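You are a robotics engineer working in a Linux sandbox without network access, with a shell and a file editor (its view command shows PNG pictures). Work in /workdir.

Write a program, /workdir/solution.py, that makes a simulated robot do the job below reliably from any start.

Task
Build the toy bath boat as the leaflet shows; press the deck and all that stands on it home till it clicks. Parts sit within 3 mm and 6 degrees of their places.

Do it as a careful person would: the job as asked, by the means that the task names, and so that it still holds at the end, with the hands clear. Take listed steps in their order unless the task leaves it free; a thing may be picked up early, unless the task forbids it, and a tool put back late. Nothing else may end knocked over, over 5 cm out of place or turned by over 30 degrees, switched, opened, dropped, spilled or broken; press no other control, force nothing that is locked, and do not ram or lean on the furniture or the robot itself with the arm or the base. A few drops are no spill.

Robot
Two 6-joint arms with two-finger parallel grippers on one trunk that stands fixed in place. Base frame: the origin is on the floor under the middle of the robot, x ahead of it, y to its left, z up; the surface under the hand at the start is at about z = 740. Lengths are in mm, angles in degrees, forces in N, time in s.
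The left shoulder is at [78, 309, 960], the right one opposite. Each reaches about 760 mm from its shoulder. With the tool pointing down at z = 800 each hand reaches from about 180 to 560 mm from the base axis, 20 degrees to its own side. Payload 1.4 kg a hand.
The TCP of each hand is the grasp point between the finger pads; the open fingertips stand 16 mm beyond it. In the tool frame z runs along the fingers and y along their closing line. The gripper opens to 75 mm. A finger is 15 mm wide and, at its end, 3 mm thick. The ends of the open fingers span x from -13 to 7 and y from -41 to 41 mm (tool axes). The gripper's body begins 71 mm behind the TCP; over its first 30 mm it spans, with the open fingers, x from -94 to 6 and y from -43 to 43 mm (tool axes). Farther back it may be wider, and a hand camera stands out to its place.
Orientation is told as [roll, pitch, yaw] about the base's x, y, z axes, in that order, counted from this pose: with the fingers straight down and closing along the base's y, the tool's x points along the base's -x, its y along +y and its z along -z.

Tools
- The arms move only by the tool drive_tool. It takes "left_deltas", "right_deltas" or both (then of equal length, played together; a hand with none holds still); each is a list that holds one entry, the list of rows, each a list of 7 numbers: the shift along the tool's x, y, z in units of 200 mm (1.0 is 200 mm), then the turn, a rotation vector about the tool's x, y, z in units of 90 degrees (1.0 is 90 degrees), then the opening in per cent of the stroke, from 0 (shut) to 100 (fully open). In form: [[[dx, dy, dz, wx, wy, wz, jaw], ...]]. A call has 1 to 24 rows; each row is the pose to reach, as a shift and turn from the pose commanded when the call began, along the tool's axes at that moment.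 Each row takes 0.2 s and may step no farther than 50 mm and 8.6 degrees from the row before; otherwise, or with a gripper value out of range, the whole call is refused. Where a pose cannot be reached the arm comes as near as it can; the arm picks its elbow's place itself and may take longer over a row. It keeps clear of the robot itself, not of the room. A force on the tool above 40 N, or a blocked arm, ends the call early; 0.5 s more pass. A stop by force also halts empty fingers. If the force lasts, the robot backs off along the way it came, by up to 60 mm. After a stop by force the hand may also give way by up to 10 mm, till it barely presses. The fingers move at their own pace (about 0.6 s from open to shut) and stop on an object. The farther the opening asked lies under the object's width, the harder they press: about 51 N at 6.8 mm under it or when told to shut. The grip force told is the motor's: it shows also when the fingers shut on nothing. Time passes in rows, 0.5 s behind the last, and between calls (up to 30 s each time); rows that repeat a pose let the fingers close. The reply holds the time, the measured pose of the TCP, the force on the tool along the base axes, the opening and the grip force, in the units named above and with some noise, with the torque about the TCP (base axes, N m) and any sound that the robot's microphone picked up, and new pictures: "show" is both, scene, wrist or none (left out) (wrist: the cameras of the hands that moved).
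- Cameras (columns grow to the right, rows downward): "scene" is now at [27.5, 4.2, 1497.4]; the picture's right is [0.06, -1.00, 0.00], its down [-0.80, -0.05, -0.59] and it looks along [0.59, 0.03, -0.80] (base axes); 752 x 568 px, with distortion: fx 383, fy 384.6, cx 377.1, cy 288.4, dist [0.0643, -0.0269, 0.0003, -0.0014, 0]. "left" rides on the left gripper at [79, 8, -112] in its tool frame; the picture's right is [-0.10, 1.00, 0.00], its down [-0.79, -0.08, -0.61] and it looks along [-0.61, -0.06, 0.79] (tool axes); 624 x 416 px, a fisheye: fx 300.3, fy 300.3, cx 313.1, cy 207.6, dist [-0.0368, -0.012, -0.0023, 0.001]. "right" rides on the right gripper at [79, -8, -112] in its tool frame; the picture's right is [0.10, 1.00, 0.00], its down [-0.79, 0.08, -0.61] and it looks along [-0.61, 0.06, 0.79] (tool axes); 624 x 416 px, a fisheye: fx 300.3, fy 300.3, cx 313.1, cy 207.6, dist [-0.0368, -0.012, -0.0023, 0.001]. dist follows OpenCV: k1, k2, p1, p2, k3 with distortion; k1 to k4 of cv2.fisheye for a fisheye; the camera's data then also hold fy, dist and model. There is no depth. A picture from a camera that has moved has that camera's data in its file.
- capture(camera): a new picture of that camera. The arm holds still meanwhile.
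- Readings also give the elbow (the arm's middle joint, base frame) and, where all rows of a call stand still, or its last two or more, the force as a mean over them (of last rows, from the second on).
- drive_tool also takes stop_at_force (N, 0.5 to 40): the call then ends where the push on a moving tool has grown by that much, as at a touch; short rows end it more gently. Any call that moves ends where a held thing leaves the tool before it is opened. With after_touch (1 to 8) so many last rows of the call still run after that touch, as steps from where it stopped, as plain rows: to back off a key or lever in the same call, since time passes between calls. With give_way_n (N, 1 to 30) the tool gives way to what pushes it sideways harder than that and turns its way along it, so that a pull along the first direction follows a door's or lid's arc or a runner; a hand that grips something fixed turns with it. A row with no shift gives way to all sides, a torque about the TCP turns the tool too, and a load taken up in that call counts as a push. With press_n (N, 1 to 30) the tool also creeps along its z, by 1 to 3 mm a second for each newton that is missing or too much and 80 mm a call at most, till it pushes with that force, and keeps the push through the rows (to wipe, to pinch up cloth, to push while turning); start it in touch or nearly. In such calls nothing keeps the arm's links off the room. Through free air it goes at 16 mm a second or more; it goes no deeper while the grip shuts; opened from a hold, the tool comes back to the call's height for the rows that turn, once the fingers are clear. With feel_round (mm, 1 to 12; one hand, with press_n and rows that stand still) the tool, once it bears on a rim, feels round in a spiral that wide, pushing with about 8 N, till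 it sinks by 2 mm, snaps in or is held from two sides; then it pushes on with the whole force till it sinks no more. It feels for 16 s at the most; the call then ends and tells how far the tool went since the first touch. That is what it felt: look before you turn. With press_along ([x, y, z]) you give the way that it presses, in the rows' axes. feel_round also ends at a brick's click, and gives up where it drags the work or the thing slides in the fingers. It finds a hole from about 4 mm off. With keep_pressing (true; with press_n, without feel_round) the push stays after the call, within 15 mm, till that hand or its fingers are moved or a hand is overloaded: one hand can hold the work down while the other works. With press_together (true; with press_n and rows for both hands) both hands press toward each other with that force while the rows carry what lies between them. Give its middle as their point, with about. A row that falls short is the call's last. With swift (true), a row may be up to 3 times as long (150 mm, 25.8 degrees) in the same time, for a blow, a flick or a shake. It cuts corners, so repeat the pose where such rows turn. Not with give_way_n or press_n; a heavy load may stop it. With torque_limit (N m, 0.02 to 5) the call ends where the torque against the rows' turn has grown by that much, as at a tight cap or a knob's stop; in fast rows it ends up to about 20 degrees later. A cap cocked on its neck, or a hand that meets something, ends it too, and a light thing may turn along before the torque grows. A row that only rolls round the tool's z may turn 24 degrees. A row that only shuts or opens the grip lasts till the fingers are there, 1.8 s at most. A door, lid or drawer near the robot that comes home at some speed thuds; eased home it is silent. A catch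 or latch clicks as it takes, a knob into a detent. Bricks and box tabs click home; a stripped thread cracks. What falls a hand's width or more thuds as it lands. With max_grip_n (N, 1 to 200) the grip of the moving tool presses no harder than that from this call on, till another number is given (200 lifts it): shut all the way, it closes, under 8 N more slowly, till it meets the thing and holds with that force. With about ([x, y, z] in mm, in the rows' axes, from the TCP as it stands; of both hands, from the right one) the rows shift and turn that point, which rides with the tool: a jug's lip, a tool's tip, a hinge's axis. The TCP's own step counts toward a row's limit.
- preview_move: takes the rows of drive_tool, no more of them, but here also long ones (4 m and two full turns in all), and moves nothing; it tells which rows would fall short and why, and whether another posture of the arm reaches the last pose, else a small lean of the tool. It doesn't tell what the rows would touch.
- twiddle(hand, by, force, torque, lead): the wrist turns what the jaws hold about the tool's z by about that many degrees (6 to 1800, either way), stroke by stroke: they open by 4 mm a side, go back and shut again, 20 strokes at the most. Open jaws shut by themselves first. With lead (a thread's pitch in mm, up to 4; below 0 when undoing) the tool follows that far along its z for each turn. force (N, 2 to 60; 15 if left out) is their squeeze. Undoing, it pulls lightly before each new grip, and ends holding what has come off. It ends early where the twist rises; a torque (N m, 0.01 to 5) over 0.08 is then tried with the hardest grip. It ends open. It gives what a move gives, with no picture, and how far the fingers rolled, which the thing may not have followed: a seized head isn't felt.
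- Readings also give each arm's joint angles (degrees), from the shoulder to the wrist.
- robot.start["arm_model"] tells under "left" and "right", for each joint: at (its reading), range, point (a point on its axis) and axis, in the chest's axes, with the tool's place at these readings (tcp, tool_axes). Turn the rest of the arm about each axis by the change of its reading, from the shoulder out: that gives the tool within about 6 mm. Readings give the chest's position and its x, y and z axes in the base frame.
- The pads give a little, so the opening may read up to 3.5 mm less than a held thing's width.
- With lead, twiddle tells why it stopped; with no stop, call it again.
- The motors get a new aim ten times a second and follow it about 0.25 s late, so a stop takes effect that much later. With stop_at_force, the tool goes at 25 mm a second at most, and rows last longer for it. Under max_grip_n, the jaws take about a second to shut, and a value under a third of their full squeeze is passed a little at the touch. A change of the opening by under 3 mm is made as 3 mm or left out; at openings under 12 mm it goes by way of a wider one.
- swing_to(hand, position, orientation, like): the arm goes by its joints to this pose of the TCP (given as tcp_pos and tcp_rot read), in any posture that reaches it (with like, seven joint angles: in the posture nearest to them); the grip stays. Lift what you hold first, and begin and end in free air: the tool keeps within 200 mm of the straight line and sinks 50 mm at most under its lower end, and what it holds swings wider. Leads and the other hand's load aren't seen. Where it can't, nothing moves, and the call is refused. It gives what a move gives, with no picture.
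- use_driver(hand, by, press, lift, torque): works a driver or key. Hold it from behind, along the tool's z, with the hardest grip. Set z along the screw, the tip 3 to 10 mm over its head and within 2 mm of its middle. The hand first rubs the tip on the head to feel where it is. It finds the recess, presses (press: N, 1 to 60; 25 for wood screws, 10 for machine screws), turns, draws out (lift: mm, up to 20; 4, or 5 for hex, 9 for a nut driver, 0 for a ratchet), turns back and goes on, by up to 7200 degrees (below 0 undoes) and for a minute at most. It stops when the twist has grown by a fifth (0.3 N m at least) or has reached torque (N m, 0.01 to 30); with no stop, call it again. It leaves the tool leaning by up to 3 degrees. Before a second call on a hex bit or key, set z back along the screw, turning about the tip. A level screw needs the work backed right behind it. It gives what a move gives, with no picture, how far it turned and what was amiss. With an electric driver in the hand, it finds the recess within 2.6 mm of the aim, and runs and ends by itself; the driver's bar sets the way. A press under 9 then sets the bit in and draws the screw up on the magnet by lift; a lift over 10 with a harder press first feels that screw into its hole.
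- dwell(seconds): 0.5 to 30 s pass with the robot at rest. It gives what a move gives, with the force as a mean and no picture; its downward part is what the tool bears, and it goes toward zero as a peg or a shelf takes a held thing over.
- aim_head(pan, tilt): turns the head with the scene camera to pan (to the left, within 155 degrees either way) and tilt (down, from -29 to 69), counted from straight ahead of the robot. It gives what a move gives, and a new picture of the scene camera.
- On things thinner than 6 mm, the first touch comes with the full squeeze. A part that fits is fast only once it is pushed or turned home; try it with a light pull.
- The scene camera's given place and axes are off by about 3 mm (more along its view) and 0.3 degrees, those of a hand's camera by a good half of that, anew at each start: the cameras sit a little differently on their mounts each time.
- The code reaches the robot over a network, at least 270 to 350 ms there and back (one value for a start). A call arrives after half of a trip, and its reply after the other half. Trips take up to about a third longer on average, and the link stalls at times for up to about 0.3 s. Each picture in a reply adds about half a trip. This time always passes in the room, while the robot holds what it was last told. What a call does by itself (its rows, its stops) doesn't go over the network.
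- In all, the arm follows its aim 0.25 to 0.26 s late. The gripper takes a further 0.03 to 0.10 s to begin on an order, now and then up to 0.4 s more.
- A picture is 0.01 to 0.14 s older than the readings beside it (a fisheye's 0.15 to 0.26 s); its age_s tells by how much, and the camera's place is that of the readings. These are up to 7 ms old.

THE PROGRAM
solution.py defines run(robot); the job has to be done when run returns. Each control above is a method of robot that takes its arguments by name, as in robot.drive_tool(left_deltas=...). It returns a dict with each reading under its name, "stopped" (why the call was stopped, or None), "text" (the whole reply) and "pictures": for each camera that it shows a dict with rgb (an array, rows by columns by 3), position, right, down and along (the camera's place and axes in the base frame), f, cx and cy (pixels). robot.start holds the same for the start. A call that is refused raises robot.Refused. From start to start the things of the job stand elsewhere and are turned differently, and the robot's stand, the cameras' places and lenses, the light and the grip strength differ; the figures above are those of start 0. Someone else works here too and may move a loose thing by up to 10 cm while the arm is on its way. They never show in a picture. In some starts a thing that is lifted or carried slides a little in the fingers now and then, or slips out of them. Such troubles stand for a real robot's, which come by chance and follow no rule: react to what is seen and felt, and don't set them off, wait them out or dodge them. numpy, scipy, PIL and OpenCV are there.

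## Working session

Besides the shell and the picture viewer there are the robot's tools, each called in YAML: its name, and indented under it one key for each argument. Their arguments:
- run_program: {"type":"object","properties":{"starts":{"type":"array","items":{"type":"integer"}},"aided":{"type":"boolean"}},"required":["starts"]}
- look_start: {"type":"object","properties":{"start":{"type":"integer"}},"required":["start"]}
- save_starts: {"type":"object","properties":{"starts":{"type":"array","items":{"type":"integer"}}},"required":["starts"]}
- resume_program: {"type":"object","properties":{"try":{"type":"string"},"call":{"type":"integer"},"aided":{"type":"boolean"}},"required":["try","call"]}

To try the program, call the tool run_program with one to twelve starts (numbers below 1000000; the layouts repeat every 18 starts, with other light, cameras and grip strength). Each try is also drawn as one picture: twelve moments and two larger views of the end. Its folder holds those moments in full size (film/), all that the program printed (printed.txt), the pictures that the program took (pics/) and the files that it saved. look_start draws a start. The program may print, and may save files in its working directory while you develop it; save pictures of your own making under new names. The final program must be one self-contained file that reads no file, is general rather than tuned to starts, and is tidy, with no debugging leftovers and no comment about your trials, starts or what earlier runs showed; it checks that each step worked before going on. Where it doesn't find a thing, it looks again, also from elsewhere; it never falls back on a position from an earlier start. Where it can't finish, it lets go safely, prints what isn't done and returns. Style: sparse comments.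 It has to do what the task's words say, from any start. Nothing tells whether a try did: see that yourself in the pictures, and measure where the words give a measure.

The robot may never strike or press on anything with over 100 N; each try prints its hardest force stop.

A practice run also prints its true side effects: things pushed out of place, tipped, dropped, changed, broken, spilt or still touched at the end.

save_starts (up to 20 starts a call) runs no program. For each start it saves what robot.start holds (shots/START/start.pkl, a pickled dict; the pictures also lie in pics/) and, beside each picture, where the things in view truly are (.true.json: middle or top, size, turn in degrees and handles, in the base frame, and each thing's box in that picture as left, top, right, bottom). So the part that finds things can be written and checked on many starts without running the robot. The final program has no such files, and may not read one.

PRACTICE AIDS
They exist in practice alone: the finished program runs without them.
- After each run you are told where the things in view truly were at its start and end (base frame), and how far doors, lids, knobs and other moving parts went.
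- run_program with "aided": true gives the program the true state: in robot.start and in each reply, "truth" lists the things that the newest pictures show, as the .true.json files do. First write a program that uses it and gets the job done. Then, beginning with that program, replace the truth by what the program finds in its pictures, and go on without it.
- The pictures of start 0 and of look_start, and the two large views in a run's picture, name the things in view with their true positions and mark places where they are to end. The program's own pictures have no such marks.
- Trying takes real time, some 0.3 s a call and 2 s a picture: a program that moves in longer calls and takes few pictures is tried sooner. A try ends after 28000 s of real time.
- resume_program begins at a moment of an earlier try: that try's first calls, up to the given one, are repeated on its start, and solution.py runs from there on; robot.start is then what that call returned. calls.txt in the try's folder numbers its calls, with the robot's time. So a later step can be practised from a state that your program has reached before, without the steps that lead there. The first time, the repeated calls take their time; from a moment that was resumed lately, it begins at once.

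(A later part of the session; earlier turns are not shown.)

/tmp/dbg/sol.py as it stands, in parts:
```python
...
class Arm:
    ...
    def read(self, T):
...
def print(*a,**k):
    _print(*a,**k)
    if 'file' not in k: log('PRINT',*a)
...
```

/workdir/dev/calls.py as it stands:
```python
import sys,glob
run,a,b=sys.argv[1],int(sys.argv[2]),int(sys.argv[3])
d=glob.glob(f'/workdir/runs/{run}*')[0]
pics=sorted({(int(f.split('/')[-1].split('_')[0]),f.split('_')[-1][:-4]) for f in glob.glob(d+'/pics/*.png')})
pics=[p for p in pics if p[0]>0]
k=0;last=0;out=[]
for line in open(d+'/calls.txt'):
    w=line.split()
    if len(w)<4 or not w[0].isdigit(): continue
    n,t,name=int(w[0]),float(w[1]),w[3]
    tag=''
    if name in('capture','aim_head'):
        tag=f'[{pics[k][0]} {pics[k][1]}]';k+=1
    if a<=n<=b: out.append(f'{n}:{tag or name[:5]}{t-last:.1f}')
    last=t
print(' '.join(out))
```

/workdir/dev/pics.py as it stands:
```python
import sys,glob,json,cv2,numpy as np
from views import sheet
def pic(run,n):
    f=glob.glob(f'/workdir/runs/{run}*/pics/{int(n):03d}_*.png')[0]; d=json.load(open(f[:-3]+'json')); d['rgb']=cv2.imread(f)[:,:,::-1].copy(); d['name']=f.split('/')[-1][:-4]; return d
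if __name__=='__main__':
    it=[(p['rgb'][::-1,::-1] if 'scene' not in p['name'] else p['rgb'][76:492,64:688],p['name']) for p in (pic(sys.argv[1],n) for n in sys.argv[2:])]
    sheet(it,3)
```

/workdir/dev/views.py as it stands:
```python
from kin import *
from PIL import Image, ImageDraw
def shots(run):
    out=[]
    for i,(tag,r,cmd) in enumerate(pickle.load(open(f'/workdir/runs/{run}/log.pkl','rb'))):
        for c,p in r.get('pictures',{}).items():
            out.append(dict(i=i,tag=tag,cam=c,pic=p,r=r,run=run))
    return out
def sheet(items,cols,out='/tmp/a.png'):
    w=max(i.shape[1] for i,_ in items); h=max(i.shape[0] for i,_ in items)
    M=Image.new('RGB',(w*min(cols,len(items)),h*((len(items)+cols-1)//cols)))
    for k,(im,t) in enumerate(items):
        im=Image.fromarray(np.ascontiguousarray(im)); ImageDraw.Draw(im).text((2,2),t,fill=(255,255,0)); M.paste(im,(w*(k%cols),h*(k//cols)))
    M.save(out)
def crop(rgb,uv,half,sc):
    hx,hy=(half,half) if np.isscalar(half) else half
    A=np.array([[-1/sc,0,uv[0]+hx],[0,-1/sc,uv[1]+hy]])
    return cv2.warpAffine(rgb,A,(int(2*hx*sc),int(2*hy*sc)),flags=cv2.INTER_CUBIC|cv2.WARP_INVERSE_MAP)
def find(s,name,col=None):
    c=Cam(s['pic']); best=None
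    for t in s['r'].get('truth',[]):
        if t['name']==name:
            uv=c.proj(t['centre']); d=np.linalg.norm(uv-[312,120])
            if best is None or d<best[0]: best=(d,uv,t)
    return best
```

run_program:
  starts: [500,501,502,503,504,505,506,507,508,509,510,511]

```text
start 500: the program ran to its end; ended at 1947 s after 1158 calls; force stops 0; side effects: none; picture: runs/060_start500/film.png
truly, at the start (base frame, mm): red boat hull middle [360.0, 240.0, 760.0], turned -157.0 degrees; steel ballast block middle [630.0, 216.0, 749.0], turned 119.0 degrees; green paddle axle middle [601.0, 491.0, 765.0], turned 132.0 degrees; orange life ring middle [482.0, 450.0, 744.0], turned 22.0 degrees; orange life ring middle [404.0, 395.0, 744.0], turned 32.0 degrees; beige boat deck middle [529.0, 194.0, 757.0], turned 97.0 degrees; black bollard middle [632.0, 357.0, 748.0], turned 163.0 degrees; black bollard middle [586.0, 414.0, 748.0], turned -137.0 degrees; white cabin middle [356.0, -97.0, 758.0], turned 123.0 degrees; blue wheelhouse middle [501.0, -253.0, 753.0], turned -155.0 degrees; red roof middle [447.0, -165.0, 749.0], turned -62.0 degrees; green beacon middle [401.0, 22.0, 749.0], turned 136.0 degrees; white mast middle [528.0, -51.0, 795.0], turned -91.0 degrees; blue pennant middle [625.0, 31.0, 744.0], turned 134.0 degrees; yellow smokestack middle [657.0, -182.0, 749.0], turned -93.0 degrees; yellow smokestack middle [303.0, -174.0, 749.0], turned -173.0 degrees
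truly, at the end (base frame, mm): red boat hull middle [326.0, -6.0, 760.0], turned 180.0 degrees; green paddle axle middle [341.0, -7.0, 769.0], turned 0.0 degrees; orange life ring middle [405.0, -7.0, 800.0], turned -47.0 degrees; beige boat deck middle [326.0, -6.0, 790.0], turned 180.0 degrees; black bollard middle [284.0, -22.0, 794.0], turned -56.0 degrees; black bollard middle [285.0, 10.0, 794.0], turned 9.0 degrees; white cabin middle [343.0, -6.0, 804.0], turned 179.0 degrees; blue wheelhouse middle [319.0, -6.0, 830.0], turned 179.0 degrees; red roof middle [319.0, -6.0, 850.0], turned 0.0 degrees; green beacon middle [319.0, -6.0, 860.0], turned -124.0 degrees; white mast middle [254.0, -6.0, 831.0], turned 132.0 degrees; blue pennant middle [268.0, -6.0, 877.0], turned 179.0 degrees; yellow smokestack middle [347.0, -6.0, 834.0], turned 79.0 degrees; yellow smokestack middle [371.0, -7.0, 834.0], turned 111.0 degrees
Setback: the beacon is not where it seemed
Setback: something is in the left hand's way
The boat is built.

start 501: the program ran to its end; ended at 2253 s after 1326 calls; force stops 0; side effects: none; picture: runs/060_start501/film.png
truly, at the start (base frame, mm): red boat hull middle [469.0, 124.0, 760.0], turned 93.0 degrees; steel ballast block middle [716.0, 209.0, 749.0], turned 105.0 degrees; green paddle axle middle [680.0, 477.0, 765.0], turned 81.0 degrees; orange life ring middle [571.0, 238.0, 744.0], turned 25.0 degrees; orange life ring middle [284.0, 322.0, 744.0], turned -19.0 degrees; beige boat deck middle [612.0, 17.0, 757.0], turned 98.0 degrees; black bollard middle [547.0, 368.0, 748.0], turned 135.0 degrees; black bollard middle [542.0, 287.0, 748.0], turned -159.0 degrees; white cabin middle [526.0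, -333.0, 758.0], turned -129.0 degrees; blue wheelhouse middle [697.0, -19.0, 753.0], turned 40.0 degrees; red roof middle [767.0, -115.0, 749.0], turned 68.0 degrees; green beacon middle [404.0, -25.0, 749.0], turned 35.0 degrees; white mast middle [593.0, -160.0, 795.0], turned -93.0 degrees; blue pennant middle [332.0, -236.0, 744.0], turned -65.0 degrees; yellow smokestack middle [671.0, -256.0, 749.0], turned -78.0 degrees; yellow smokestack middle [347.0, 31.0, 749.0], turned -167.0 degrees
truly, at the end (base frame, mm): red boat hull middle [333.0, -6.0, 760.0], turned 176.0 degrees; green paddle axle middle [348.0, -8.0, 769.0], turned -4.0 degrees; orange life ring middle [412.0, -12.0, 800.0], turned -33.0 degrees; beige boat deck middle [333.0, -6.0, 790.0], turned 176.0 degrees; black bollard middle [293.0, 13.0, 794.0], turned 23.0 degrees; black bollard middle [291.0, -19.0, 794.0], turned -63.0 degrees; white cabin middle [351.0, -7.0, 804.0], turned 175.0 degrees; blue wheelhouse middle [327.0, -5.0, 830.0], turned 176.0 degrees; red roof middle [327.0, -5.0, 850.0], turned 175.0 degrees; green beacon middle [327.0, -5.0, 860.0], turned 113.0 degrees; white mast middle [262.0, -1.0, 831.0], turned -80.0 degrees; blue pennant middle [276.0, -2.0, 877.0], turned 176.0 degrees; yellow smokestack middle [355.0, -8.0, 834.0], turned 147.0 degrees; yellow smokestack middle [379.0, -9.0, 834.0], turned 4.0 degrees
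Setback: the ballast is not where it seemed
The boat is built.

start 502: the program ran to its end; ended at 1859 s after 1177 calls; force stops 0; side effects: none; picture: runs/060_start502/film.png
truly, at the start (base frame, mm): red boat hull middle [325.0, -160.0, 760.0], turned -173.0 degrees; steel ballast block middle [575.0, 248.0, 749.0], turned 6.0 degrees; green paddle axle middle [404.0, 377.0, 765.0], turned 19.0 degrees; orange life ring middle [290.0, 177.0, 744.0], turned -161.0 degrees; orange life ring middle [405.0, 257.0, 744.0], turned 144.0 degrees; beige boat deck middle [483.0, 34.0, 757.0], turned -157.0 degrees; black bollard middle [303.0, 282.0, 748.0], turned 63.0 degrees; black bollard middle [346.0, 186.0, 748.0], turned 95.0 degrees; white cabin middle [303.0, 42.0, 758.0], turned -108.0 degrees; blue wheelhouse middle [631.0, -240.0, 753.0], turned -80.0 degrees; red roof middle [608.0, -103.0, 749.0], turned -98.0 degrees; green beacon middle [500.0, -91.0, 749.0], turned 76.0 degrees; white mast middle [550.0, -190.0, 795.0], turned -90.0 degrees; blue pennant middle [440.0, -296.0, 744.0], turned 56.0 degrees; yellow smokestack middle [211.0, -264.0, 749.0], turned -40.0 degrees; yellow smokestack middle [297.0, -69.0, 749.0], turned -136.0 degrees
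truly, at the end (base frame, mm): red boat hull middle [319.0, 0.0, 760.0], turned -178.0 degrees; green paddle axle middle [334.0, 0.0, 769.0], turned -178.0 degrees; orange life ring middle [399.0, 2.0, 791.0], turned -93.0 degrees; orange life ring middle [399.0, 3.0, 800.0], turned -62.0 degrees; beige boat deck middle [319.0, 0.0, 790.0], turned -178.0 degrees; black bollard middle [277.0, 14.0, 794.0], turned 67.0 degrees; black bollard middle [278.0, -18.0, 794.0], turned -174.0 degrees; white cabin middle [337.0, 0.0, 804.0], turned -178.0 degrees; blue wheelhouse middle [313.0, 0.0, 830.0], turned -178.0 degrees; red roof middle [313.0, 0.0, 850.0], turned -178.0 degrees; green beacon middle [313.0, 0.0, 860.0], turned -47.0 degrees; white mast middle [248.0, -3.0, 831.0], turned 163.0 degrees; blue pennant middle [262.0, -2.0, 877.0], turned -178.0 degrees; yellow smokestack middle [341.0, 1.0, 834.0], turned -172.0 degrees; yellow smokestack middle [365.0, 1.0, 834.0], turned -162.0 degrees
The boat is built.

start 503: the program ran to its end; ended at 1987 s after 1239 calls; force stops 0; side effects: none; picture: runs/060_start503/film.png
truly, at the start (base frame, mm): red boat hull middle [392.0, 263.0, 760.0], turned 36.0 degrees; steel ballast block middle [234.0, 662.0, 749.0], turned 60.0 degrees; green paddle axle middle [269.0, 506.0, 765.0], turned 161.0 degrees; orange life ring middle [641.0, 387.0, 744.0], turned 15.0 degrees; orange life ring middle [351.0, 612.0, 744.0], turned 144.0 degrees; beige boat deck middle [542.0, 290.0, 757.0], turned -93.0 degrees; black bollard middle [632.0, 432.0, 748.0], turned -166.0 degrees; black bollard middle [496.0, 544.0, 748.0], turned 27.0 degrees; white cabin middle [271.0, -125.0, 758.0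], turned 164.0 degrees; blue wheelhouse middle [436.0, 15.0, 753.0], turned 66.0 degrees; red roof middle [371.0, 133.0, 749.0], turned -51.0 degrees; green beacon middle [681.0, -76.0, 749.0], turned -95.0 degrees; white mast middle [623.0, 90.0, 795.0], turned -112.0 degrees; blue pennant middle [607.0, 272.0, 744.0], turned 91.0 degrees; yellow smokestack middle [489.0, -106.0, 749.0], turned -85.0 degrees; yellow smokestack middle [252.0, 8.0, 749.0], turned -178.0 degrees
truly, at the end (base frame, mm): red boat hull middle [325.0, -4.0, 760.0], turned 178.0 degrees; green paddle axle middle [340.0, -5.0, 769.0], turned -2.0 degrees; orange life ring middle [405.0, -7.0, 800.0], turned -134.0 degrees; beige boat deck middle [325.0, -4.0, 790.0], turned 178.0 degrees; black bollard middle [283.0, -18.0, 794.0], turned -38.0 degrees; black bollard middle [284.0, 14.0, 794.0], turned -108.0 degrees; white cabin middle [343.0, -5.0, 804.0], turned 177.0 degrees; blue wheelhouse middle [319.0, -4.0, 830.0], turned -2.0 degrees; red roof middle [319.0, -4.0, 850.0], turned -2.0 degrees; green beacon middle [319.0, -4.0, 860.0], turned 34.0 degrees; white mast middle [254.0, -1.0, 831.0], turned -76.0 degrees; blue pennant middle [267.0, -2.0, 877.0], turned 178.0 degrees; yellow smokestack middle [371.0, -6.0, 834.0], turned -103.0 degrees; yellow smokestack middle [347.0, -5.0, 834.0], turned -140.0 degrees
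The boat is built.

start 504: the program ran to its end; ended at 1826 s after 1124 calls; force stops 0; side effects: none; picture: runs/060_start504/film.png
truly, at the start (base frame, mm): red boat hull middle [695.0, -118.0, 760.0], turned -90.0 degrees; steel ballast block middle [665.0, 218.0, 749.0], turned 8.0 degrees; green paddle axle middle [433.0, 284.0, 765.0], turned -171.0 degrees; orange life ring middle [523.0, 191.0, 744.0], turned 127.0 degrees; orange life ring middle [510.0, 319.0, 744.0], turned 38.0 degrees; beige boat deck middle [407.0, 94.0, 757.0], turned -5.0 degrees; black bollard middle [393.0, 183.0, 748.0], turned 130.0 degrees; black bollard middle [462.0, 194.0, 748.0], turned 57.0 degrees; white cabin middle [578.0, -5.0, 758.0], turned -112.0 degrees; blue wheelhouse middle [379.0, -94.0, 753.0], turned 20.0 degrees; red roof middle [459.0, -115.0, 749.0], turned -25.0 degrees; green beacon middle [479.0, -236.0, 749.0], turned -42.0 degrees; white mast middle [587.0, -119.0, 795.0], turned -118.0 degrees; blue pennant middle [725.0, -271.0, 744.0], turned -158.0 degrees; yellow smokestack middle [369.0, -301.0, 749.0], turned 113.0 degrees; yellow smokestack middle [569.0, -411.0, 749.0], turned 60.0 degrees
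truly, at the end (base frame, mm): red boat hull middle [333.0, -4.0, 760.0], turned -179.0 degrees; green paddle axle middle [348.0, -4.0, 769.0], turned -178.0 degrees; orange life ring middle [412.0, -2.0, 800.0], turned -14.0 degrees; beige boat deck middle [333.0, -4.0, 790.0], turned -179.0 degrees; black bollard middle [292.0, -20.0, 794.0], turned -113.0 degrees; black bollard middle [291.0, 12.0, 794.0], turned 159.0 degrees; white cabin middle [350.0, -3.0, 804.0], turned -179.0 degrees; blue wheelhouse middle [326.0, -4.0, 830.0], turned -179.0 degrees; red roof middle [326.0, -4.0, 850.0], turned 1.0 degrees; green beacon middle [326.0, -4.0, 860.0], turned 43.0 degrees; white mast middle [261.0, -5.0, 831.0], turned -118.0 degrees; blue pennant middle [275.0, -5.0, 877.0], turned -179.0 degrees; yellow smokestack middle [378.0, -3.0, 834.0], turned 112.0 degrees; yellow smokestack middle [354.0, -3.0, 834.0], turned -174.0 degrees
The boat is built.

start 505: the program ran to its end; ended at 1980 s after 1229 calls; force stops 0; side effects: none; picture: runs/060_start505/film.png
truly, at the start (base frame, mm): red boat hull middle [486.0, -91.0, 760.0], turned 161.0 degrees; steel ballast block middle [687.0, 366.0, 749.0], turned 53.0 degrees; green paddle axle middle [660.0, 251.0, 765.0], turned 125.0 degrees; orange life ring middle [469.0, 201.0, 744.0], turned -143.0 degrees; orange life ring middle [629.0, -4.0, 744.0], turned 171.0 degrees; beige boat deck middle [716.0, 26.0, 757.0], turned 103.0 degrees; black bollard middle [461.0, 269.0, 748.0], turned 23.0 degrees; black bollard middle [570.0, 92.0, 748.0], turned -86.0 degrees; white cabin middle [699.0, -150.0, 758.0], turned 160.0 degrees; blue wheelhouse middle [416.0, -308.0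, 753.0], turned -113.0 degrees; red roof middle [485.0, -331.0, 749.0], turned -110.0 degrees; green beacon middle [429.0, -391.0, 749.0], turned 4.0 degrees; white mast middle [634.0, -293.0, 795.0], turned -71.0 degrees; blue pennant middle [367.0, -397.0, 744.0], turned 69.0 degrees; yellow smokestack middle [547.0, 37.0, 749.0], turned -41.0 degrees; yellow smokestack middle [552.0, -356.0, 749.0], turned 71.0 degrees
truly, at the end (base frame, mm): red boat hull middle [330.0, 1.0, 760.0], turned -180.0 degrees; green paddle axle middle [345.0, -1.0, 769.0], turned 0.0 degrees; orange life ring middle [410.0, 1.0, 800.0], turned -95.0 degrees; beige boat deck middle [330.0, 1.0, 790.0], turned -180.0 degrees; black bollard middle [289.0, 16.0, 794.0], turned 122.0 degrees; black bollard middle [289.0, -16.0, 794.0], turned -62.0 degrees; white cabin middle [348.0, 1.0, 804.0], turned -179.0 degrees; blue wheelhouse middle [324.0, 1.0, 830.0], turned -179.0 degrees; red roof middle [324.0, 1.0, 850.0], turned -179.0 degrees; green beacon middle [324.0, 1.0, 860.0], turned 106.0 degrees; white mast middle [259.0, 0.0, 831.0], turned -47.0 degrees; blue pennant middle [273.0, 0.0, 877.0], turned -180.0 degrees; yellow smokestack middle [376.0, 1.0, 834.0], turned -134.0 degrees; yellow smokestack middle [352.0, 1.0, 834.0], turned 18.0 degrees
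The boat is built.

start 506: the program ran to its end; ended at 1853 s after 1118 calls; force stops 0; side effects: none; picture: runs/060_start506/film.png
truly, at the start (base frame, mm): red boat hull middle [363.0, 205.0, 760.0], turned -178.0 degrees; steel ballast block middle [477.0, 332.0, 749.0], turned 56.0 degrees; green paddle axle middle [455.0, 533.0, 765.0], turned -8.0 degrees; orange life ring middle [651.0, 315.0, 744.0], turned -92.0 degrees; orange life ring middle [449.0, 625.0, 744.0], turned 142.0 degrees; beige boat deck middle [569.0, 248.0, 757.0], turned -91.0 degrees; black bollard middle [502.0, 393.0, 748.0], turned -59.0 degrees; black bollard middle [421.0, 310.0, 748.0], turned 154.0 degrees; white cabin middle [440.0, 107.0, 758.0], turned 12.0 degrees; blue wheelhouse middle [720.0, 255.0, 753.0], turned 35.0 degrees; red roof middle [643.0, 223.0, 749.0], turned -20.0 degrees; green beacon middle [358.0, -56.0, 749.0], turned -49.0 degrees; white mast middle [546.0, 5.0, 795.0], turned -103.0 degrees; blue pennant middle [631.0, -41.0, 744.0], turned -145.0 degrees; yellow smokestack middle [335.0, 124.0, 749.0], turned -103.0 degrees; yellow smokestack middle [447.0, -35.0, 749.0], turned 158.0 degrees
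truly, at the end (base frame, mm): red boat hull middle [329.0, 1.0, 760.0], turned 179.0 degrees; green paddle axle middle [343.0, 0.0, 769.0], turned 179.0 degrees; orange life ring middle [408.0, 0.0, 800.0], turned 44.0 degrees; beige boat deck middle [329.0, 1.0, 790.0], turned 179.0 degrees; black bollard middle [287.0, 18.0, 794.0], turned 24.0 degrees; black bollard middle [287.0, -14.0, 794.0], turned -124.0 degrees; white cabin middle [346.0, 1.0, 804.0], turned 179.0 degrees; blue wheelhouse middle [322.0, 1.0, 830.0], turned 178.0 degrees; red roof middle [322.0, 1.0, 850.0], turned -2.0 degrees; green beacon middle [322.0, 1.0, 860.0], turned -92.0 degrees; white mast middle [257.0, 2.0, 831.0], turned -121.0 degrees; blue pennant middle [271.0, 2.0, 877.0], turned 179.0 degrees; yellow smokestack middle [374.0, 0.0, 834.0], turned -173.0 degrees; yellow smokestack middle [350.0, 1.0, 834.0], turned -174.0 degrees
The boat is built.

start 507: the program ran to its end; ended at 2175 s after 1283 calls; force stops 0; side effects: none; picture: runs/060_start507/film.png
truly, at the start (base frame, mm): red boat hull middle [353.0, 207.0, 760.0], turned -160.0 degrees; steel ballast block middle [507.0, 556.0, 749.0], turned 69.0 degrees; green paddle axle middle [508.0, 414.0, 765.0], turned -129.0 degrees; orange life ring middle [680.0, 62.0, 744.0], turned 81.0 degrees; orange life ring middle [425.0, 493.0, 744.0], turned 93.0 degrees; beige boat deck middle [515.0, 73.0, 757.0], turned -96.0 degrees; black bollard middle [566.0, 228.0, 748.0], turned 45.0 degrees; black bollard middle [439.0, 308.0, 748.0], turned 149.0 degrees; white cabin middle [405.0, -8.0, 758.0], turned -80.0 degrees; blue wheelhouse middle [503.0, -111.0, 753.0], turned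 85.0 degrees; red roof middle [624.0, 195.0, 749.0], turned 91.0 degrees; green beacon middle [581.0, -264.0, 749.0], turned -166.0 degrees; white mast middle [608.0, -76.0, 795.0], turned -81.0 degrees; blue pennant middle [470.0, -245.0, 744.0], turned -74.0 degrees; yellow smokestack middle [758.0, 71.0, 749.0], turned 42.0 degrees; yellow smokestack middle [425.0, -124.0, 749.0], turned 16.0 degrees
truly, at the end (base frame, mm): red boat hull middle [330.0, -4.0, 760.0], turned 179.0 degrees; green paddle axle middle [344.0, -4.0, 769.0], turned 180.0 degrees; orange life ring middle [409.0, -5.0, 800.0], turned -154.0 degrees; beige boat deck middle [330.0, -4.0, 790.0], turned 179.0 degrees; black bollard middle [288.0, 12.0, 794.0], turned -51.0 degrees; black bollard middle [288.0, -20.0, 794.0], turned -125.0 degrees; white cabin middle [347.0, -4.0, 804.0], turned 179.0 degrees; blue wheelhouse middle [323.0, -4.0, 830.0], turned 179.0 degrees; red roof middle [323.0, -4.0, 850.0], turned 179.0 degrees; green beacon middle [323.0, -4.0, 860.0], turned 91.0 degrees; white mast middle [258.0, -3.0, 831.0], turned -5.0 degrees; blue pennant middle [272.0, -3.0, 877.0], turned 180.0 degrees; yellow smokestack middle [351.0, -4.0, 834.0], turned -116.0 degrees; yellow smokestack middle [375.0, -4.0, 834.0], turned -159.0 degrees
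Setback: the left arm stopped: stopped in row 1 (left hand): the held thing left the tool; the commanded pose is now the measured one
Setback: the left arm stopped: stopped in row 10 (left hand): the held thing left the tool; the commanded pose is now the measured one
The boat is built.

start 508: the program ran to its end; ended at 1994 s after 1150 calls; force stops 0; side effects: none; picture: runs/060_start508/film.png
truly, at the start (base frame, mm): red boat hull middle [549.0, 84.0, 760.0], turned -91.0 degrees; steel ballast block middle [415.0, 5.0, 749.0], turned 28.0 degrees; green paddle axle middle [426.0, 514.0, 765.0], turned -62.0 degrees; orange life ring middle [341.0, 194.0, 744.0], turned -147.0 degrees; orange life ring middle [372.0, 330.0, 744.0], turned -131.0 degrees; beige boat deck middle [722.0, 280.0, 757.0], turned -21.0 degrees; black bollard middle [454.0, 146.0, 748.0], turned -129.0 degrees; black bollard middle [673.0, 161.0, 748.0], turned -158.0 degrees; white cabin middle [307.0, -13.0, 758.0], turned 28.0 degrees; blue wheelhouse middle [688.0, 21.0, 753.0], turned 3.0 degrees; red roof middle [390.0, -135.0, 749.0], turned 121.0 degrees; green beacon middle [593.0, -222.0, 749.0], turned 105.0 degrees; white mast middle [577.0, -86.0, 795.0], turned -53.0 degrees; blue pennant middle [675.0, -179.0, 744.0], turned 25.0 degrees; yellow smokestack middle [568.0, -282.0, 749.0], turned -56.0 degrees; yellow smokestack middle [381.0, -308.0, 749.0], turned -165.0 degrees
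truly, at the end (base frame, mm): red boat hull middle [327.0, -1.0, 760.0], turned -180.0 degrees; green paddle axle middle [342.0, -1.0, 769.0], turned -180.0 degrees; orange life ring middle [407.0, 0.0, 800.0], turned -29.0 degrees; beige boat deck middle [327.0, -1.0, 790.0], turned -180.0 degrees; black bollard middle [286.0, -18.0, 794.0], turned -21.0 degrees; black bollard middle [286.0, 14.0, 794.0], turned -8.0 degrees; white cabin middle [345.0, -1.0, 804.0], turned -180.0 degrees; blue wheelhouse middle [321.0, -1.0, 830.0], turned 180.0 degrees; red roof middle [321.0, -1.0, 850.0], turned -180.0 degrees; green beacon middle [321.0, -1.0, 860.0], turned -11.0 degrees; white mast middle [256.0, -2.0, 831.0], turned -2.0 degrees; blue pennant middle [270.0, -2.0, 877.0], turned -179.0 degrees; yellow smokestack middle [349.0, -1.0, 834.0], turned -176.0 degrees; yellow smokestack middle [373.0, -1.0, 834.0], turned 22.0 degrees
Setback: the ballast is not where it was
The boat is built.

start 509: the program ran to its end; ended at 1926 s after 1267 calls; force stops 0; side effects: none; picture: runs/060_start509/film.png
truly, at the start (base frame, mm): red boat hull middle [675.0, -60.0, 760.0], turned -48.0 degrees; steel ballast block middle [509.0, -48.0, 749.0], turned -10.0 degrees; green paddle axle middle [378.0, 288.0, 765.0], turned 15.0 degrees; orange life ring middle [525.0, 152.0, 744.0], turned -10.0 degrees; orange life ring middle [554.0, 225.0, 744.0], turned 102.0 degrees; beige boat deck middle [412.0, -9.0, 757.0], turned -93.0 degrees; black bollard middle [468.0, 159.0, 748.0], turned -146.0 degrees; black bollard middle [563.0, 67.0, 748.0], turned 133.0 degrees; white cabin middle [426.0, -235.0, 758.0], turned -151.0 degrees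; blue wheelhouse middle [445.0, -397.0, 753.0], turned -69.0 degrees; red roof middle [496.0, -110.0, 749.0], turned -68.0 degrees; green beacon middle [534.0, -253.0, 749.0], turned 53.0 degrees; white mast middle [688.0, -269.0, 795.0], turned -101.0 degrees; blue pennant middle [528.0, -434.0, 744.0], turned -10.0 degrees; yellow smokestack middle [613.0, -195.0, 749.0], turned -40.0 degrees; yellow smokestack middle [523.0, -338.0, 749.0], turned 86.0 degrees
truly, at the end (base frame, mm): red boat hull middle [329.0, -3.0, 760.0], turned -179.0 degrees; green paddle axle middle [343.0, -3.0, 769.0], turned 1.0 degrees; orange life ring middle [409.0, -2.0, 791.0], turned -44.0 degrees; orange life ring middle [409.0, -3.0, 800.0], turned 56.0 degrees; beige boat deck middle [329.0, -3.0, 790.0], turned -179.0 degrees; black bollard middle [288.0, -19.0, 794.0], turned -31.0 degrees; black bollard middle [287.0, 13.0, 794.0], turned -38.0 degrees; white cabin middle [347.0, -3.0, 804.0], turned -179.0 degrees; blue wheelhouse middle [323.0, -3.0, 830.0], turned -179.0 degrees; red roof middle [323.0, -3.0, 850.0], turned 1.0 degrees; green beacon middle [323.0, -3.0, 860.0], turned 147.0 degrees; white mast middle [258.0, -4.0, 831.0], turned -88.0 degrees; blue pennant middle [271.0, -4.0, 877.0], turned -179.0 degrees; yellow smokestack middle [375.0, -3.0, 834.0], turned -164.0 degrees; yellow smokestack middle [351.0, -3.0, 834.0], turned -173.0 degrees
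Setback: the deck is not where it was
The boat is built.

start 510: the program ran to its end; ended at 1928 s after 1202 calls; force stops 0; side effects: none; picture: runs/060_start510/film.png
truly, at the start (base frame, mm): red boat hull middle [314.0, -145.0, 760.0], turned 87.0 degrees; steel ballast block middle [563.0, 158.0, 749.0], turned -163.0 degrees; green paddle axle middle [609.0, 321.0, 765.0], turned 77.0 degrees; orange life ring middle [458.0, 78.0, 744.0], turned -24.0 degrees; orange life ring middle [657.0, -8.0, 744.0], turned -71.0 degrees; beige boat deck middle [564.0, -57.0, 757.0], turned -104.0 degrees; black bollard middle [323.0, 321.0, 748.0], turned 122.0 degrees; black bollard middle [430.0, -29.0, 748.0], turned 21.0 degrees; white cabin middle [301.0, -375.0, 758.0], turned -93.0 degrees; blue wheelhouse middle [658.0, -133.0, 753.0], turned 73.0 degrees; red roof middle [381.0, -41.0, 749.0], turned 4.0 degrees; green beacon middle [275.0, -292.0, 749.0], turned 157.0 degrees; white mast middle [621.0, -234.0, 795.0], turned -81.0 degrees; blue pennant middle [499.0, -334.0, 744.0], turned 160.0 degrees; yellow smokestack middle [393.0, -271.0, 749.0], turned 45.0 degrees; yellow smokestack middle [628.0, -400.0, 749.0], turned 21.0 degrees
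truly, at the end (base frame, mm): red boat hull middle [328.0, 9.0, 760.0], turned -180.0 degrees; green paddle axle middle [342.0, 9.0, 769.0], turned 0.0 degrees; orange life ring middle [407.0, 9.0, 800.0], turned 7.0 degrees; beige boat deck middle [328.0, 9.0, 790.0], turned -180.0 degrees; black bollard middle [286.0, 25.0, 794.0], turned 115.0 degrees; black bollard middle [286.0, -7.0, 794.0], turned -149.0 degrees; white cabin middle [345.0, 9.0, 804.0], turned -180.0 degrees; blue wheelhouse middle [321.0, 9.0, 830.0], turned -180.0 degrees; red roof middle [321.0, 9.0, 850.0], turned 1.0 degrees; green beacon middle [321.0, 9.0, 860.0], turned 158.0 degrees; white mast middle [256.0, 9.0, 831.0], turned -2.0 degrees; blue pennant middle [270.0, 9.0, 877.0], turned -179.0 degrees; yellow smokestack middle [373.0, 9.0, 834.0], turned -171.0 degrees; yellow smokestack middle [349.0, 9.0, 834.0], turned 175.0 degrees
The boat is built.

start 511: the program ran to its end; ended at 1878 s after 1162 calls; force stops 0; side effects: none; picture: runs/060_start511/film.png
truly, at the start (base frame, mm): red boat hull middle [520.0, -193.0, 760.0], turned -1.0 degrees; steel ballast block middle [296.0, 35.0, 749.0], turned -89.0 degrees; green paddle axle middle [289.0, 329.0, 765.0], turned -7.0 degrees; orange life ring middle [598.0, 59.0, 744.0], turned -140.0 degrees; orange life ring middle [400.0, -24.0, 744.0], turned -145.0 degrees; beige boat deck middle [566.0, -51.0, 757.0], turned -161.0 degrees; black bollard middle [402.0, 85.0, 748.0], turned 17.0 degrees; black bollard middle [534.0, 76.0, 748.0], turned 84.0 degrees; white cabin middle [331.0, -243.0, 758.0], turned -32.0 degrees; blue wheelhouse middle [330.0, -43.0, 753.0], turned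 87.0 degrees; red roof middle [316.0, -408.0, 749.0], turned -117.0 degrees; green beacon middle [440.0, -528.0, 749.0], turned -44.0 degrees; white mast middle [594.0, -312.0, 795.0], turned -93.0 degrees; blue pennant middle [526.0, -370.0, 744.0], turned 173.0 degrees; yellow smokestack middle [350.0, -484.0, 749.0], turned -55.0 degrees; yellow smokestack middle [437.0, -279.0, 749.0], turned 99.0 degrees
truly, at the end (base frame, mm): red boat hull middle [333.0, -1.0, 760.0], turned 179.0 degrees; green paddle axle middle [348.0, -2.0, 769.0], turned 179.0 degrees; orange life ring middle [413.0, -1.0, 800.0], turned 28.0 degrees; beige boat deck middle [333.0, -1.0, 790.0], turned 179.0 degrees; black bollard middle [291.0, -17.0, 794.0], turned 134.0 degrees; black bollard middle [292.0, 15.0, 794.0], turned 15.0 degrees; white cabin middle [350.0, -1.0, 804.0], turned 180.0 degrees; blue wheelhouse middle [326.0, -1.0, 830.0], turned 180.0 degrees; red roof middle [326.0, -1.0, 850.0], turned 180.0 degrees; green beacon middle [326.0, -1.0, 860.0], turned 79.0 degrees; white mast middle [261.0, 0.0, 831.0], turned 15.0 degrees; blue pennant middle [275.0, 0.0, 877.0], turned -180.0 degrees; yellow smokestack middle [354.0, -1.0, 834.0], turned 173.0 degrees; yellow smokestack middle [378.0, -1.0, 834.0], turned -174.0 degrees
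Setback: the bollard is not where it seemed
Setback: the mast is not where it was
The boat is built.
```

```bash
cd /workdir; ls runs/060_start500/film; python - <<'EOF'
from PIL import Image
im=Image.open('/workdir/runs/060_start500/film.png'); print(im.size)
EOF
cat runs/060_start500/printed.txt; awk '{print $4}' runs/060_start500/calls.txt | sort | uniq -c; head -c 600 runs/060_start500/calls.txt
```

```text
00_0s.png
01_64s.png
02_143s.png
03_268s.png
04_499s.png
05_668s.png
06_793s.png
07_1022s.png
08_1358s.png
09_1597s.png
10_1773s.png
11_1947s.png
(1280, 1000)
Setback: the beacon is not where it seemed
Setback: something is in the left hand's way
The boat is built.
      1 aim_head
    220 capture
    937 drive_tool
1 0.2 s capture
2 0.9 s capture
3 2.7 s aim_head
4 7.8 s drive_tool
5 11.2 s drive_tool
6 11.6 s capture
7 28.7 s capture
8 34.2 s drive_tool
9 34.6 s capture
10 35.5 s capture
11 40.7 s drive_tool
12 45.7 s drive_tool
13 46.0 s capture
14 51.5 s drive_tool
15 51.9 s capture
16 57.6 s drive_tool
17 58.0 s capture
18 64.1 s drive_tool
19 64.5 s capture
20 71.1 s drive_tool
21 72.6 s drive_tool
22 72.9 s capture
23 79.1 s drive_tool
24 79.5 s capture
25 81.3 s drive_tool
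26 82.4 s drive_tool
27 82.7 s capture
28 84.7 s drive_tool
29 85.9 s drive_tool
30 87.6 s drive_tool
31 89.1 s drive_tool
32 
```

View /workdir/runs/060_start500/film.png

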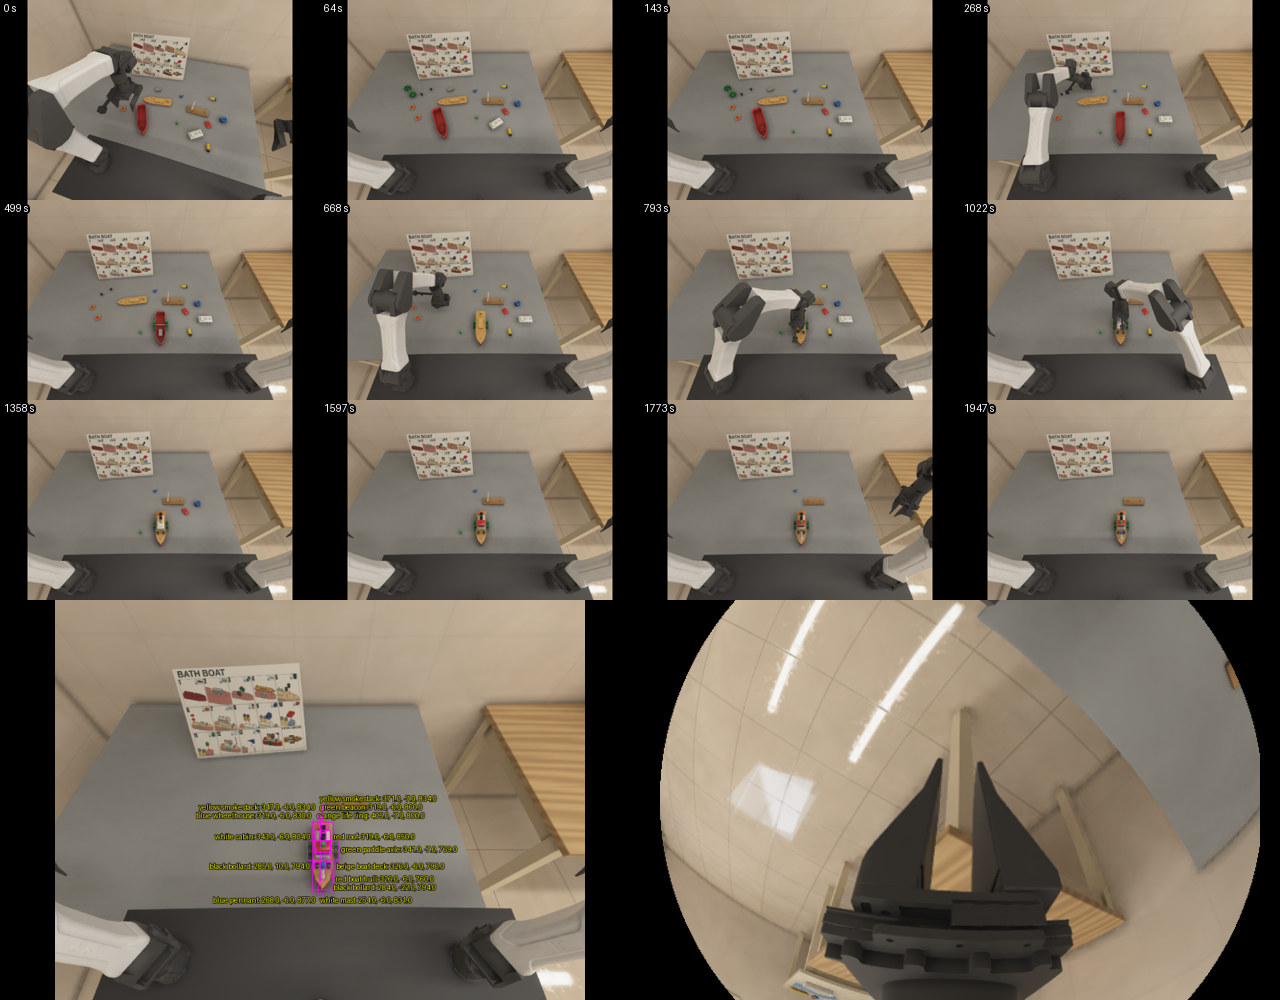

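```bash
cd /workdir/dev && cat > t87.py <<'EOF'
from pics import *
import os
it=[]
for d in sorted(glob.glob(f'/workdir/runs/{sys.argv[1]}_start*')):
    fs=sorted((int(os.path.basename(f).split('_')[0]),f) for f in glob.glob(d+'/pics/*.png') if 'scene' not in f)
    im=cv2.imread(fs[-1][1])[::-1,::-1,::-1]
    it.append((np.ascontiguousarray(im[116:416,130:494]),d.split('start')[1]))
sheet(it,4)
EOF
python t87.py 060; python calls.py 060_start500 130 470 | sed 's/drive/d/g' | fold -w 230
```

```text
130:d1.0 131:d1.1 132:d1.7 133:d1.5 134:[162 left]0.4 135:d2.4 136:d5.8 137:d1.9 138:[167 left]0.4 139:d2.2 140:d1.1 141:d1.1 142:d1.1 143:d1.1 144:d1.1 145:d1.1 146:d1.1 147:d1.0 148:d1.1 149:d2.1 150:d1.9 151:[181 left]0.4 152:d
4.6 153:[183 left]0.4 154:d4.8 155:[186 left]0.4 156:d1.6 157:d1.1 158:[189 left]0.4 159:d1.8 160:d1.0 161:d1.1 162:d1.7 163:d1.5 164:[195 left]0.4 165:d2.3 166:d4.4 167:d1.1 168:[200 left]0.4 169:d1.7 170:d1.6 171:[203 left]0.4 1
72:d1.7 173:d1.1 174:d1.1 175:d1.1 176:d1.1 177:d1.1 178:d1.1 179:d1.1 180:d1.1 181:d1.2 182:d1.2 183:d1.6 184:d1.6 185:d1.5 186:d1.9 187:[220 left]0.4 188:d6.4 189:d2.2 190:[223 scene]0.4 191:d4.2 192:[225 left]0.4 193:d3.4 194:[
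227 left]0.4 195:d1.6 196:d1.2 197:[230 left]0.4 198:d1.8 199:d1.1 200:d1.1 201:d1.1 202:d1.1 203:d1.1 204:d1.1 205:d1.1 206:d1.1 207:d1.7 208:d1.5 209:[243 left]0.4 210:d2.3 211:d5.8 212:d1.6 213:[247 left]0.4 214:d2.3 215:d1.1 2
16:d1.1 217:d1.1 218:d1.1 219:d1.1 220:d1.1 221:d1.1 222:d1.7 223:d1.9 224:[259 left]0.4 225:d5.3 226:[261 left]0.4 227:d5.0 228:[264 left]0.3 229:d1.7 230:[266 left]0.4 231:d2.0 232:d1.1 233:d1.2 234:d1.6 235:d1.5 236:[272 left]0
.4 237:d2.3 238:d3.1 239:d1.1 240:[276 left]0.4 241:d1.6 242:d1.5 243:d1.1 244:[280 left]0.4 245:d1.7 246:d1.1 247:d1.0 248:d1.1 249:d1.1 250:d1.1 251:d1.1 252:d1.1 253:d1.2 254:d1.1 255:d1.1 256:d1.1 257:d1.1 258:d1.1 259:d1.1 26
0:d1.1 261:d1.0 262:d1.1 263:d1.1 264:d1.1 265:[302 left]0.4 266:d1.7 267:d1.1 268:d1.1 269:d1.2 270:d1.1 271:d1.1 272:d1.2 273:d1.1 274:d1.1 275:d1.0 276:d1.2 277:d1.1 278:d1.0 279:d1.1 280:d1.1 281:d1.1 282:d1.1 283:d1.1 284:d1.
1 285:d1.3 286:d1.6 287:d1.7 288:d1.8 289:d1.8 290:[329 left]0.4 291:d6.6 292:d2.4 293:[332 scene]0.5 294:d5.9 295:[334 left]0.4 296:d4.7 297:[336 left]0.4 298:d2.0 299:d1.0 300:[339 left]0.4 301:d2.2 302:d1.0 303:d1.2 304:d1.2 30
5:d1.7 306:d1.5 307:[346 left]0.4 308:d2.3 309:d6.2 310:d3.5 311:d1.0 312:[352 left]0.5 313:d3.2 314:[354 left]0.3 315:d2.5 316:d1.5 317:d1.1 318:[358 left]0.4 319:d1.8 320:d1.1 321:d1.2 322:d1.1 323:d1.0 324:d1.1 325:[365 left]0.
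4 326:d1.7 327:d1.2 328:d1.1 329:d1.1 330:d1.0 331:d1.1 332:d1.1 333:d1.1 334:d1.1 335:d1.1 336:d1.0 337:d1.1 338:d1.1 339:d1.2 340:d1.1 341:d1.1 342:d1.1 343:d1.0 344:d1.1 345:d1.1 346:d1.1 347:d1.5 348:d1.7 349:d1.8 350:d1.6 351
:d1.7 352:d3.7 353:d1.7 354:d2.0 355:[397 left]0.4 356:d6.6 357:d1.8 358:[400 scene]0.4 359:d5.0 360:[402 left]0.4 361:d4.1 362:[404 left]0.4 363:d1.7 364:d1.1 365:d1.1 366:[408 left]0.4 367:d1.8 368:d1.1 369:d1.0 370:d1.7 371:d1.
5 372:[414 left]0.4 373:d2.2 374:d3.6 375:[417 left]0.4 376:d2.0 377:d1.1 378:d1.2 379:d1.1 380:d1.1 381:d1.0 382:d1.2 383:d1.1 384:d1.0 385:d1.9 386:d1.9 387:[430 left]0.4 388:d4.2 389:[432 left]0.4 390:d4.9 391:[434 left]0.4 392
:d1.6 393:d1.1 394:[437 left]0.3 395:d1.9 396:d1.1 397:d1.1 398:d1.7 399:d1.5 400:[443 left]0.4 401:d2.3 402:d5.9 403:d1.1 404:d1.0 405:[449 left]0.5 406:d1.7 407:d1.6 408:d1.2 409:[453 left]0.4 410:d1.7 411:d1.1 412:d1.1 413:d1.1
 414:d1.1 415:d1.2 416:d1.1 417:d1.1 418:d1.2 419:d1.0 420:d1.1 421:d1.1 422:d1.1 423:d1.3 424:d1.7 425:d2.1 426:d1.7 427:d1.9 428:[473 left]0.4 429:d6.5 430:d2.5 431:[476 scene]0.4 432:d4.6 433:[478 left]0.5 434:d2.9 435:[480 lef
t]0.4 436:d1.6 437:d1.1 438:[483 left]0.4 439:d1.8 440:d1.1 441:d1.0 442:d1.1 443:d1.1 444:d1.7 445:d1.5 446:[491 left]0.5 447:d2.2 448:d3.9 449:[494 left]0.4 450:d2.2 451:d1.1 452:d1.1 453:d1.1 454:d1.3 455:d1.1 456:d1.1 457:d1.1
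 458:d1.1 459:d2.2 460:d2.1 461:[507 left]0.4 462:d4.2 463:[509 left]0.4 464:d4.9 465:[511 left]0.4 466:d1.6 467:d1.1 468:[514 left]0.4 469:d1.9 470:d1.1
```

View /tmp/a.png

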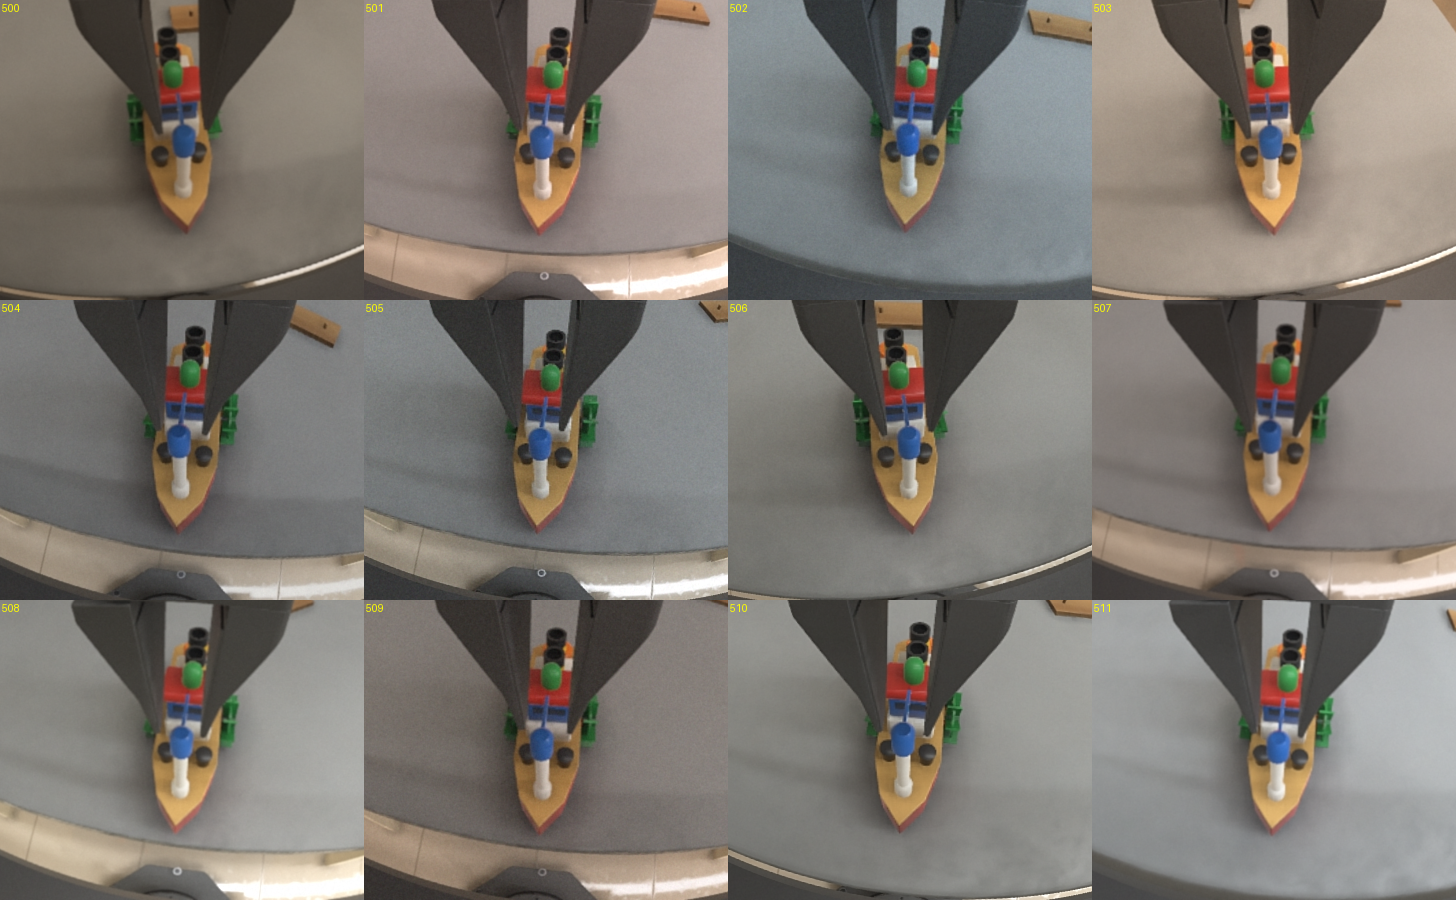

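```bash
cd /workdir/dev && python calls.py 060_start500 470 1158 | tr ' ' '\n' | python -c "
import sys,re
t=sys.stdin.read().replace('\n',' ')
items=re.findall(r'(\d+):(\[\d+ \w+\]|drive)([\d.]+)',t)
out=[];n=0
for c,k,d in items:
    if k=='drive': n+=1
    else: out.append(f'{n}d {k[1:-1].replace(\"left\",\"L\").replace(\"right\",\"R\").replace(\" \",\"\")}'+('\n' if 'scene' in k else '')); n=0
print(' '.join(out))"
```

```text
5d 521L 3d 525L 4d 531L 16d 548L 2d 551scene
 1d 553L 1d 555L 2d 558L 6d 565L 4d 570L 3d 574L 25d 601L 2d 604scene
 1d 606L 1d 608L 2d 611L 5d 617L 3d 621L 4d 626L 16d 644L 2d 647scene
 1d 649R 1d 651R 2d 654R 5d 660R 3d 664R 3d 668R 23d 693R 2d 696scene
 2d 699R 1d 701R 2d 704R 4d 709R 2d 712R 11d 725R 1d 727R 1d 729R 1d 731R 7d 739R 3d 743R 10d 754R 1d 756R 1d 759R 2d 762R 4d 767R 3d 771R 3d 775R 19d 795R 2d 798scene
 1d 800R 1d 802R 3d 806R 11d 818R 3d 822R 10d 833R 1d 835R 1d 838R 1d 840R 4d 845R 3d 849R 5d 855R 22d 878R 2d 881scene
 1d 883R 1d 885R 2d 888R 4d 893R 3d 897R 10d 908R 2d 911R 1d 913R 1d 915R 4d 920R 4d 926R 5d 932R 18d 951R 2d 954scene
 1d 956R 1d 958R 2d 961R 5d 967R 3d 971R 3d 975R 17d 993R 2d 996scene
 2d 999R 4d 1004L 6d 1011scene
 2d 1014R 4d 1019L 2d 1022L 6d 1029L 3d 1033L 5d 1039L 13d 1053L 2d 1057scene
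 2d 1060R 2d 1063R 2d 1066R 5d 1072R 5d 1078R 3d 1082R 19d 1102R 2d 1106scene
 2d 1109L 1d 1111L 3d 1115L 5d 1121L 2d 1124L 10d 1135L 1d 1137L 1d 1139L 2d 1142L 12d 1155L 2d 1158L 9d 1169L 2d 1172L 1d 1174L 2d 1177L 5d 1183L 3d 1187L 4d 1192L 19d 1212L
```

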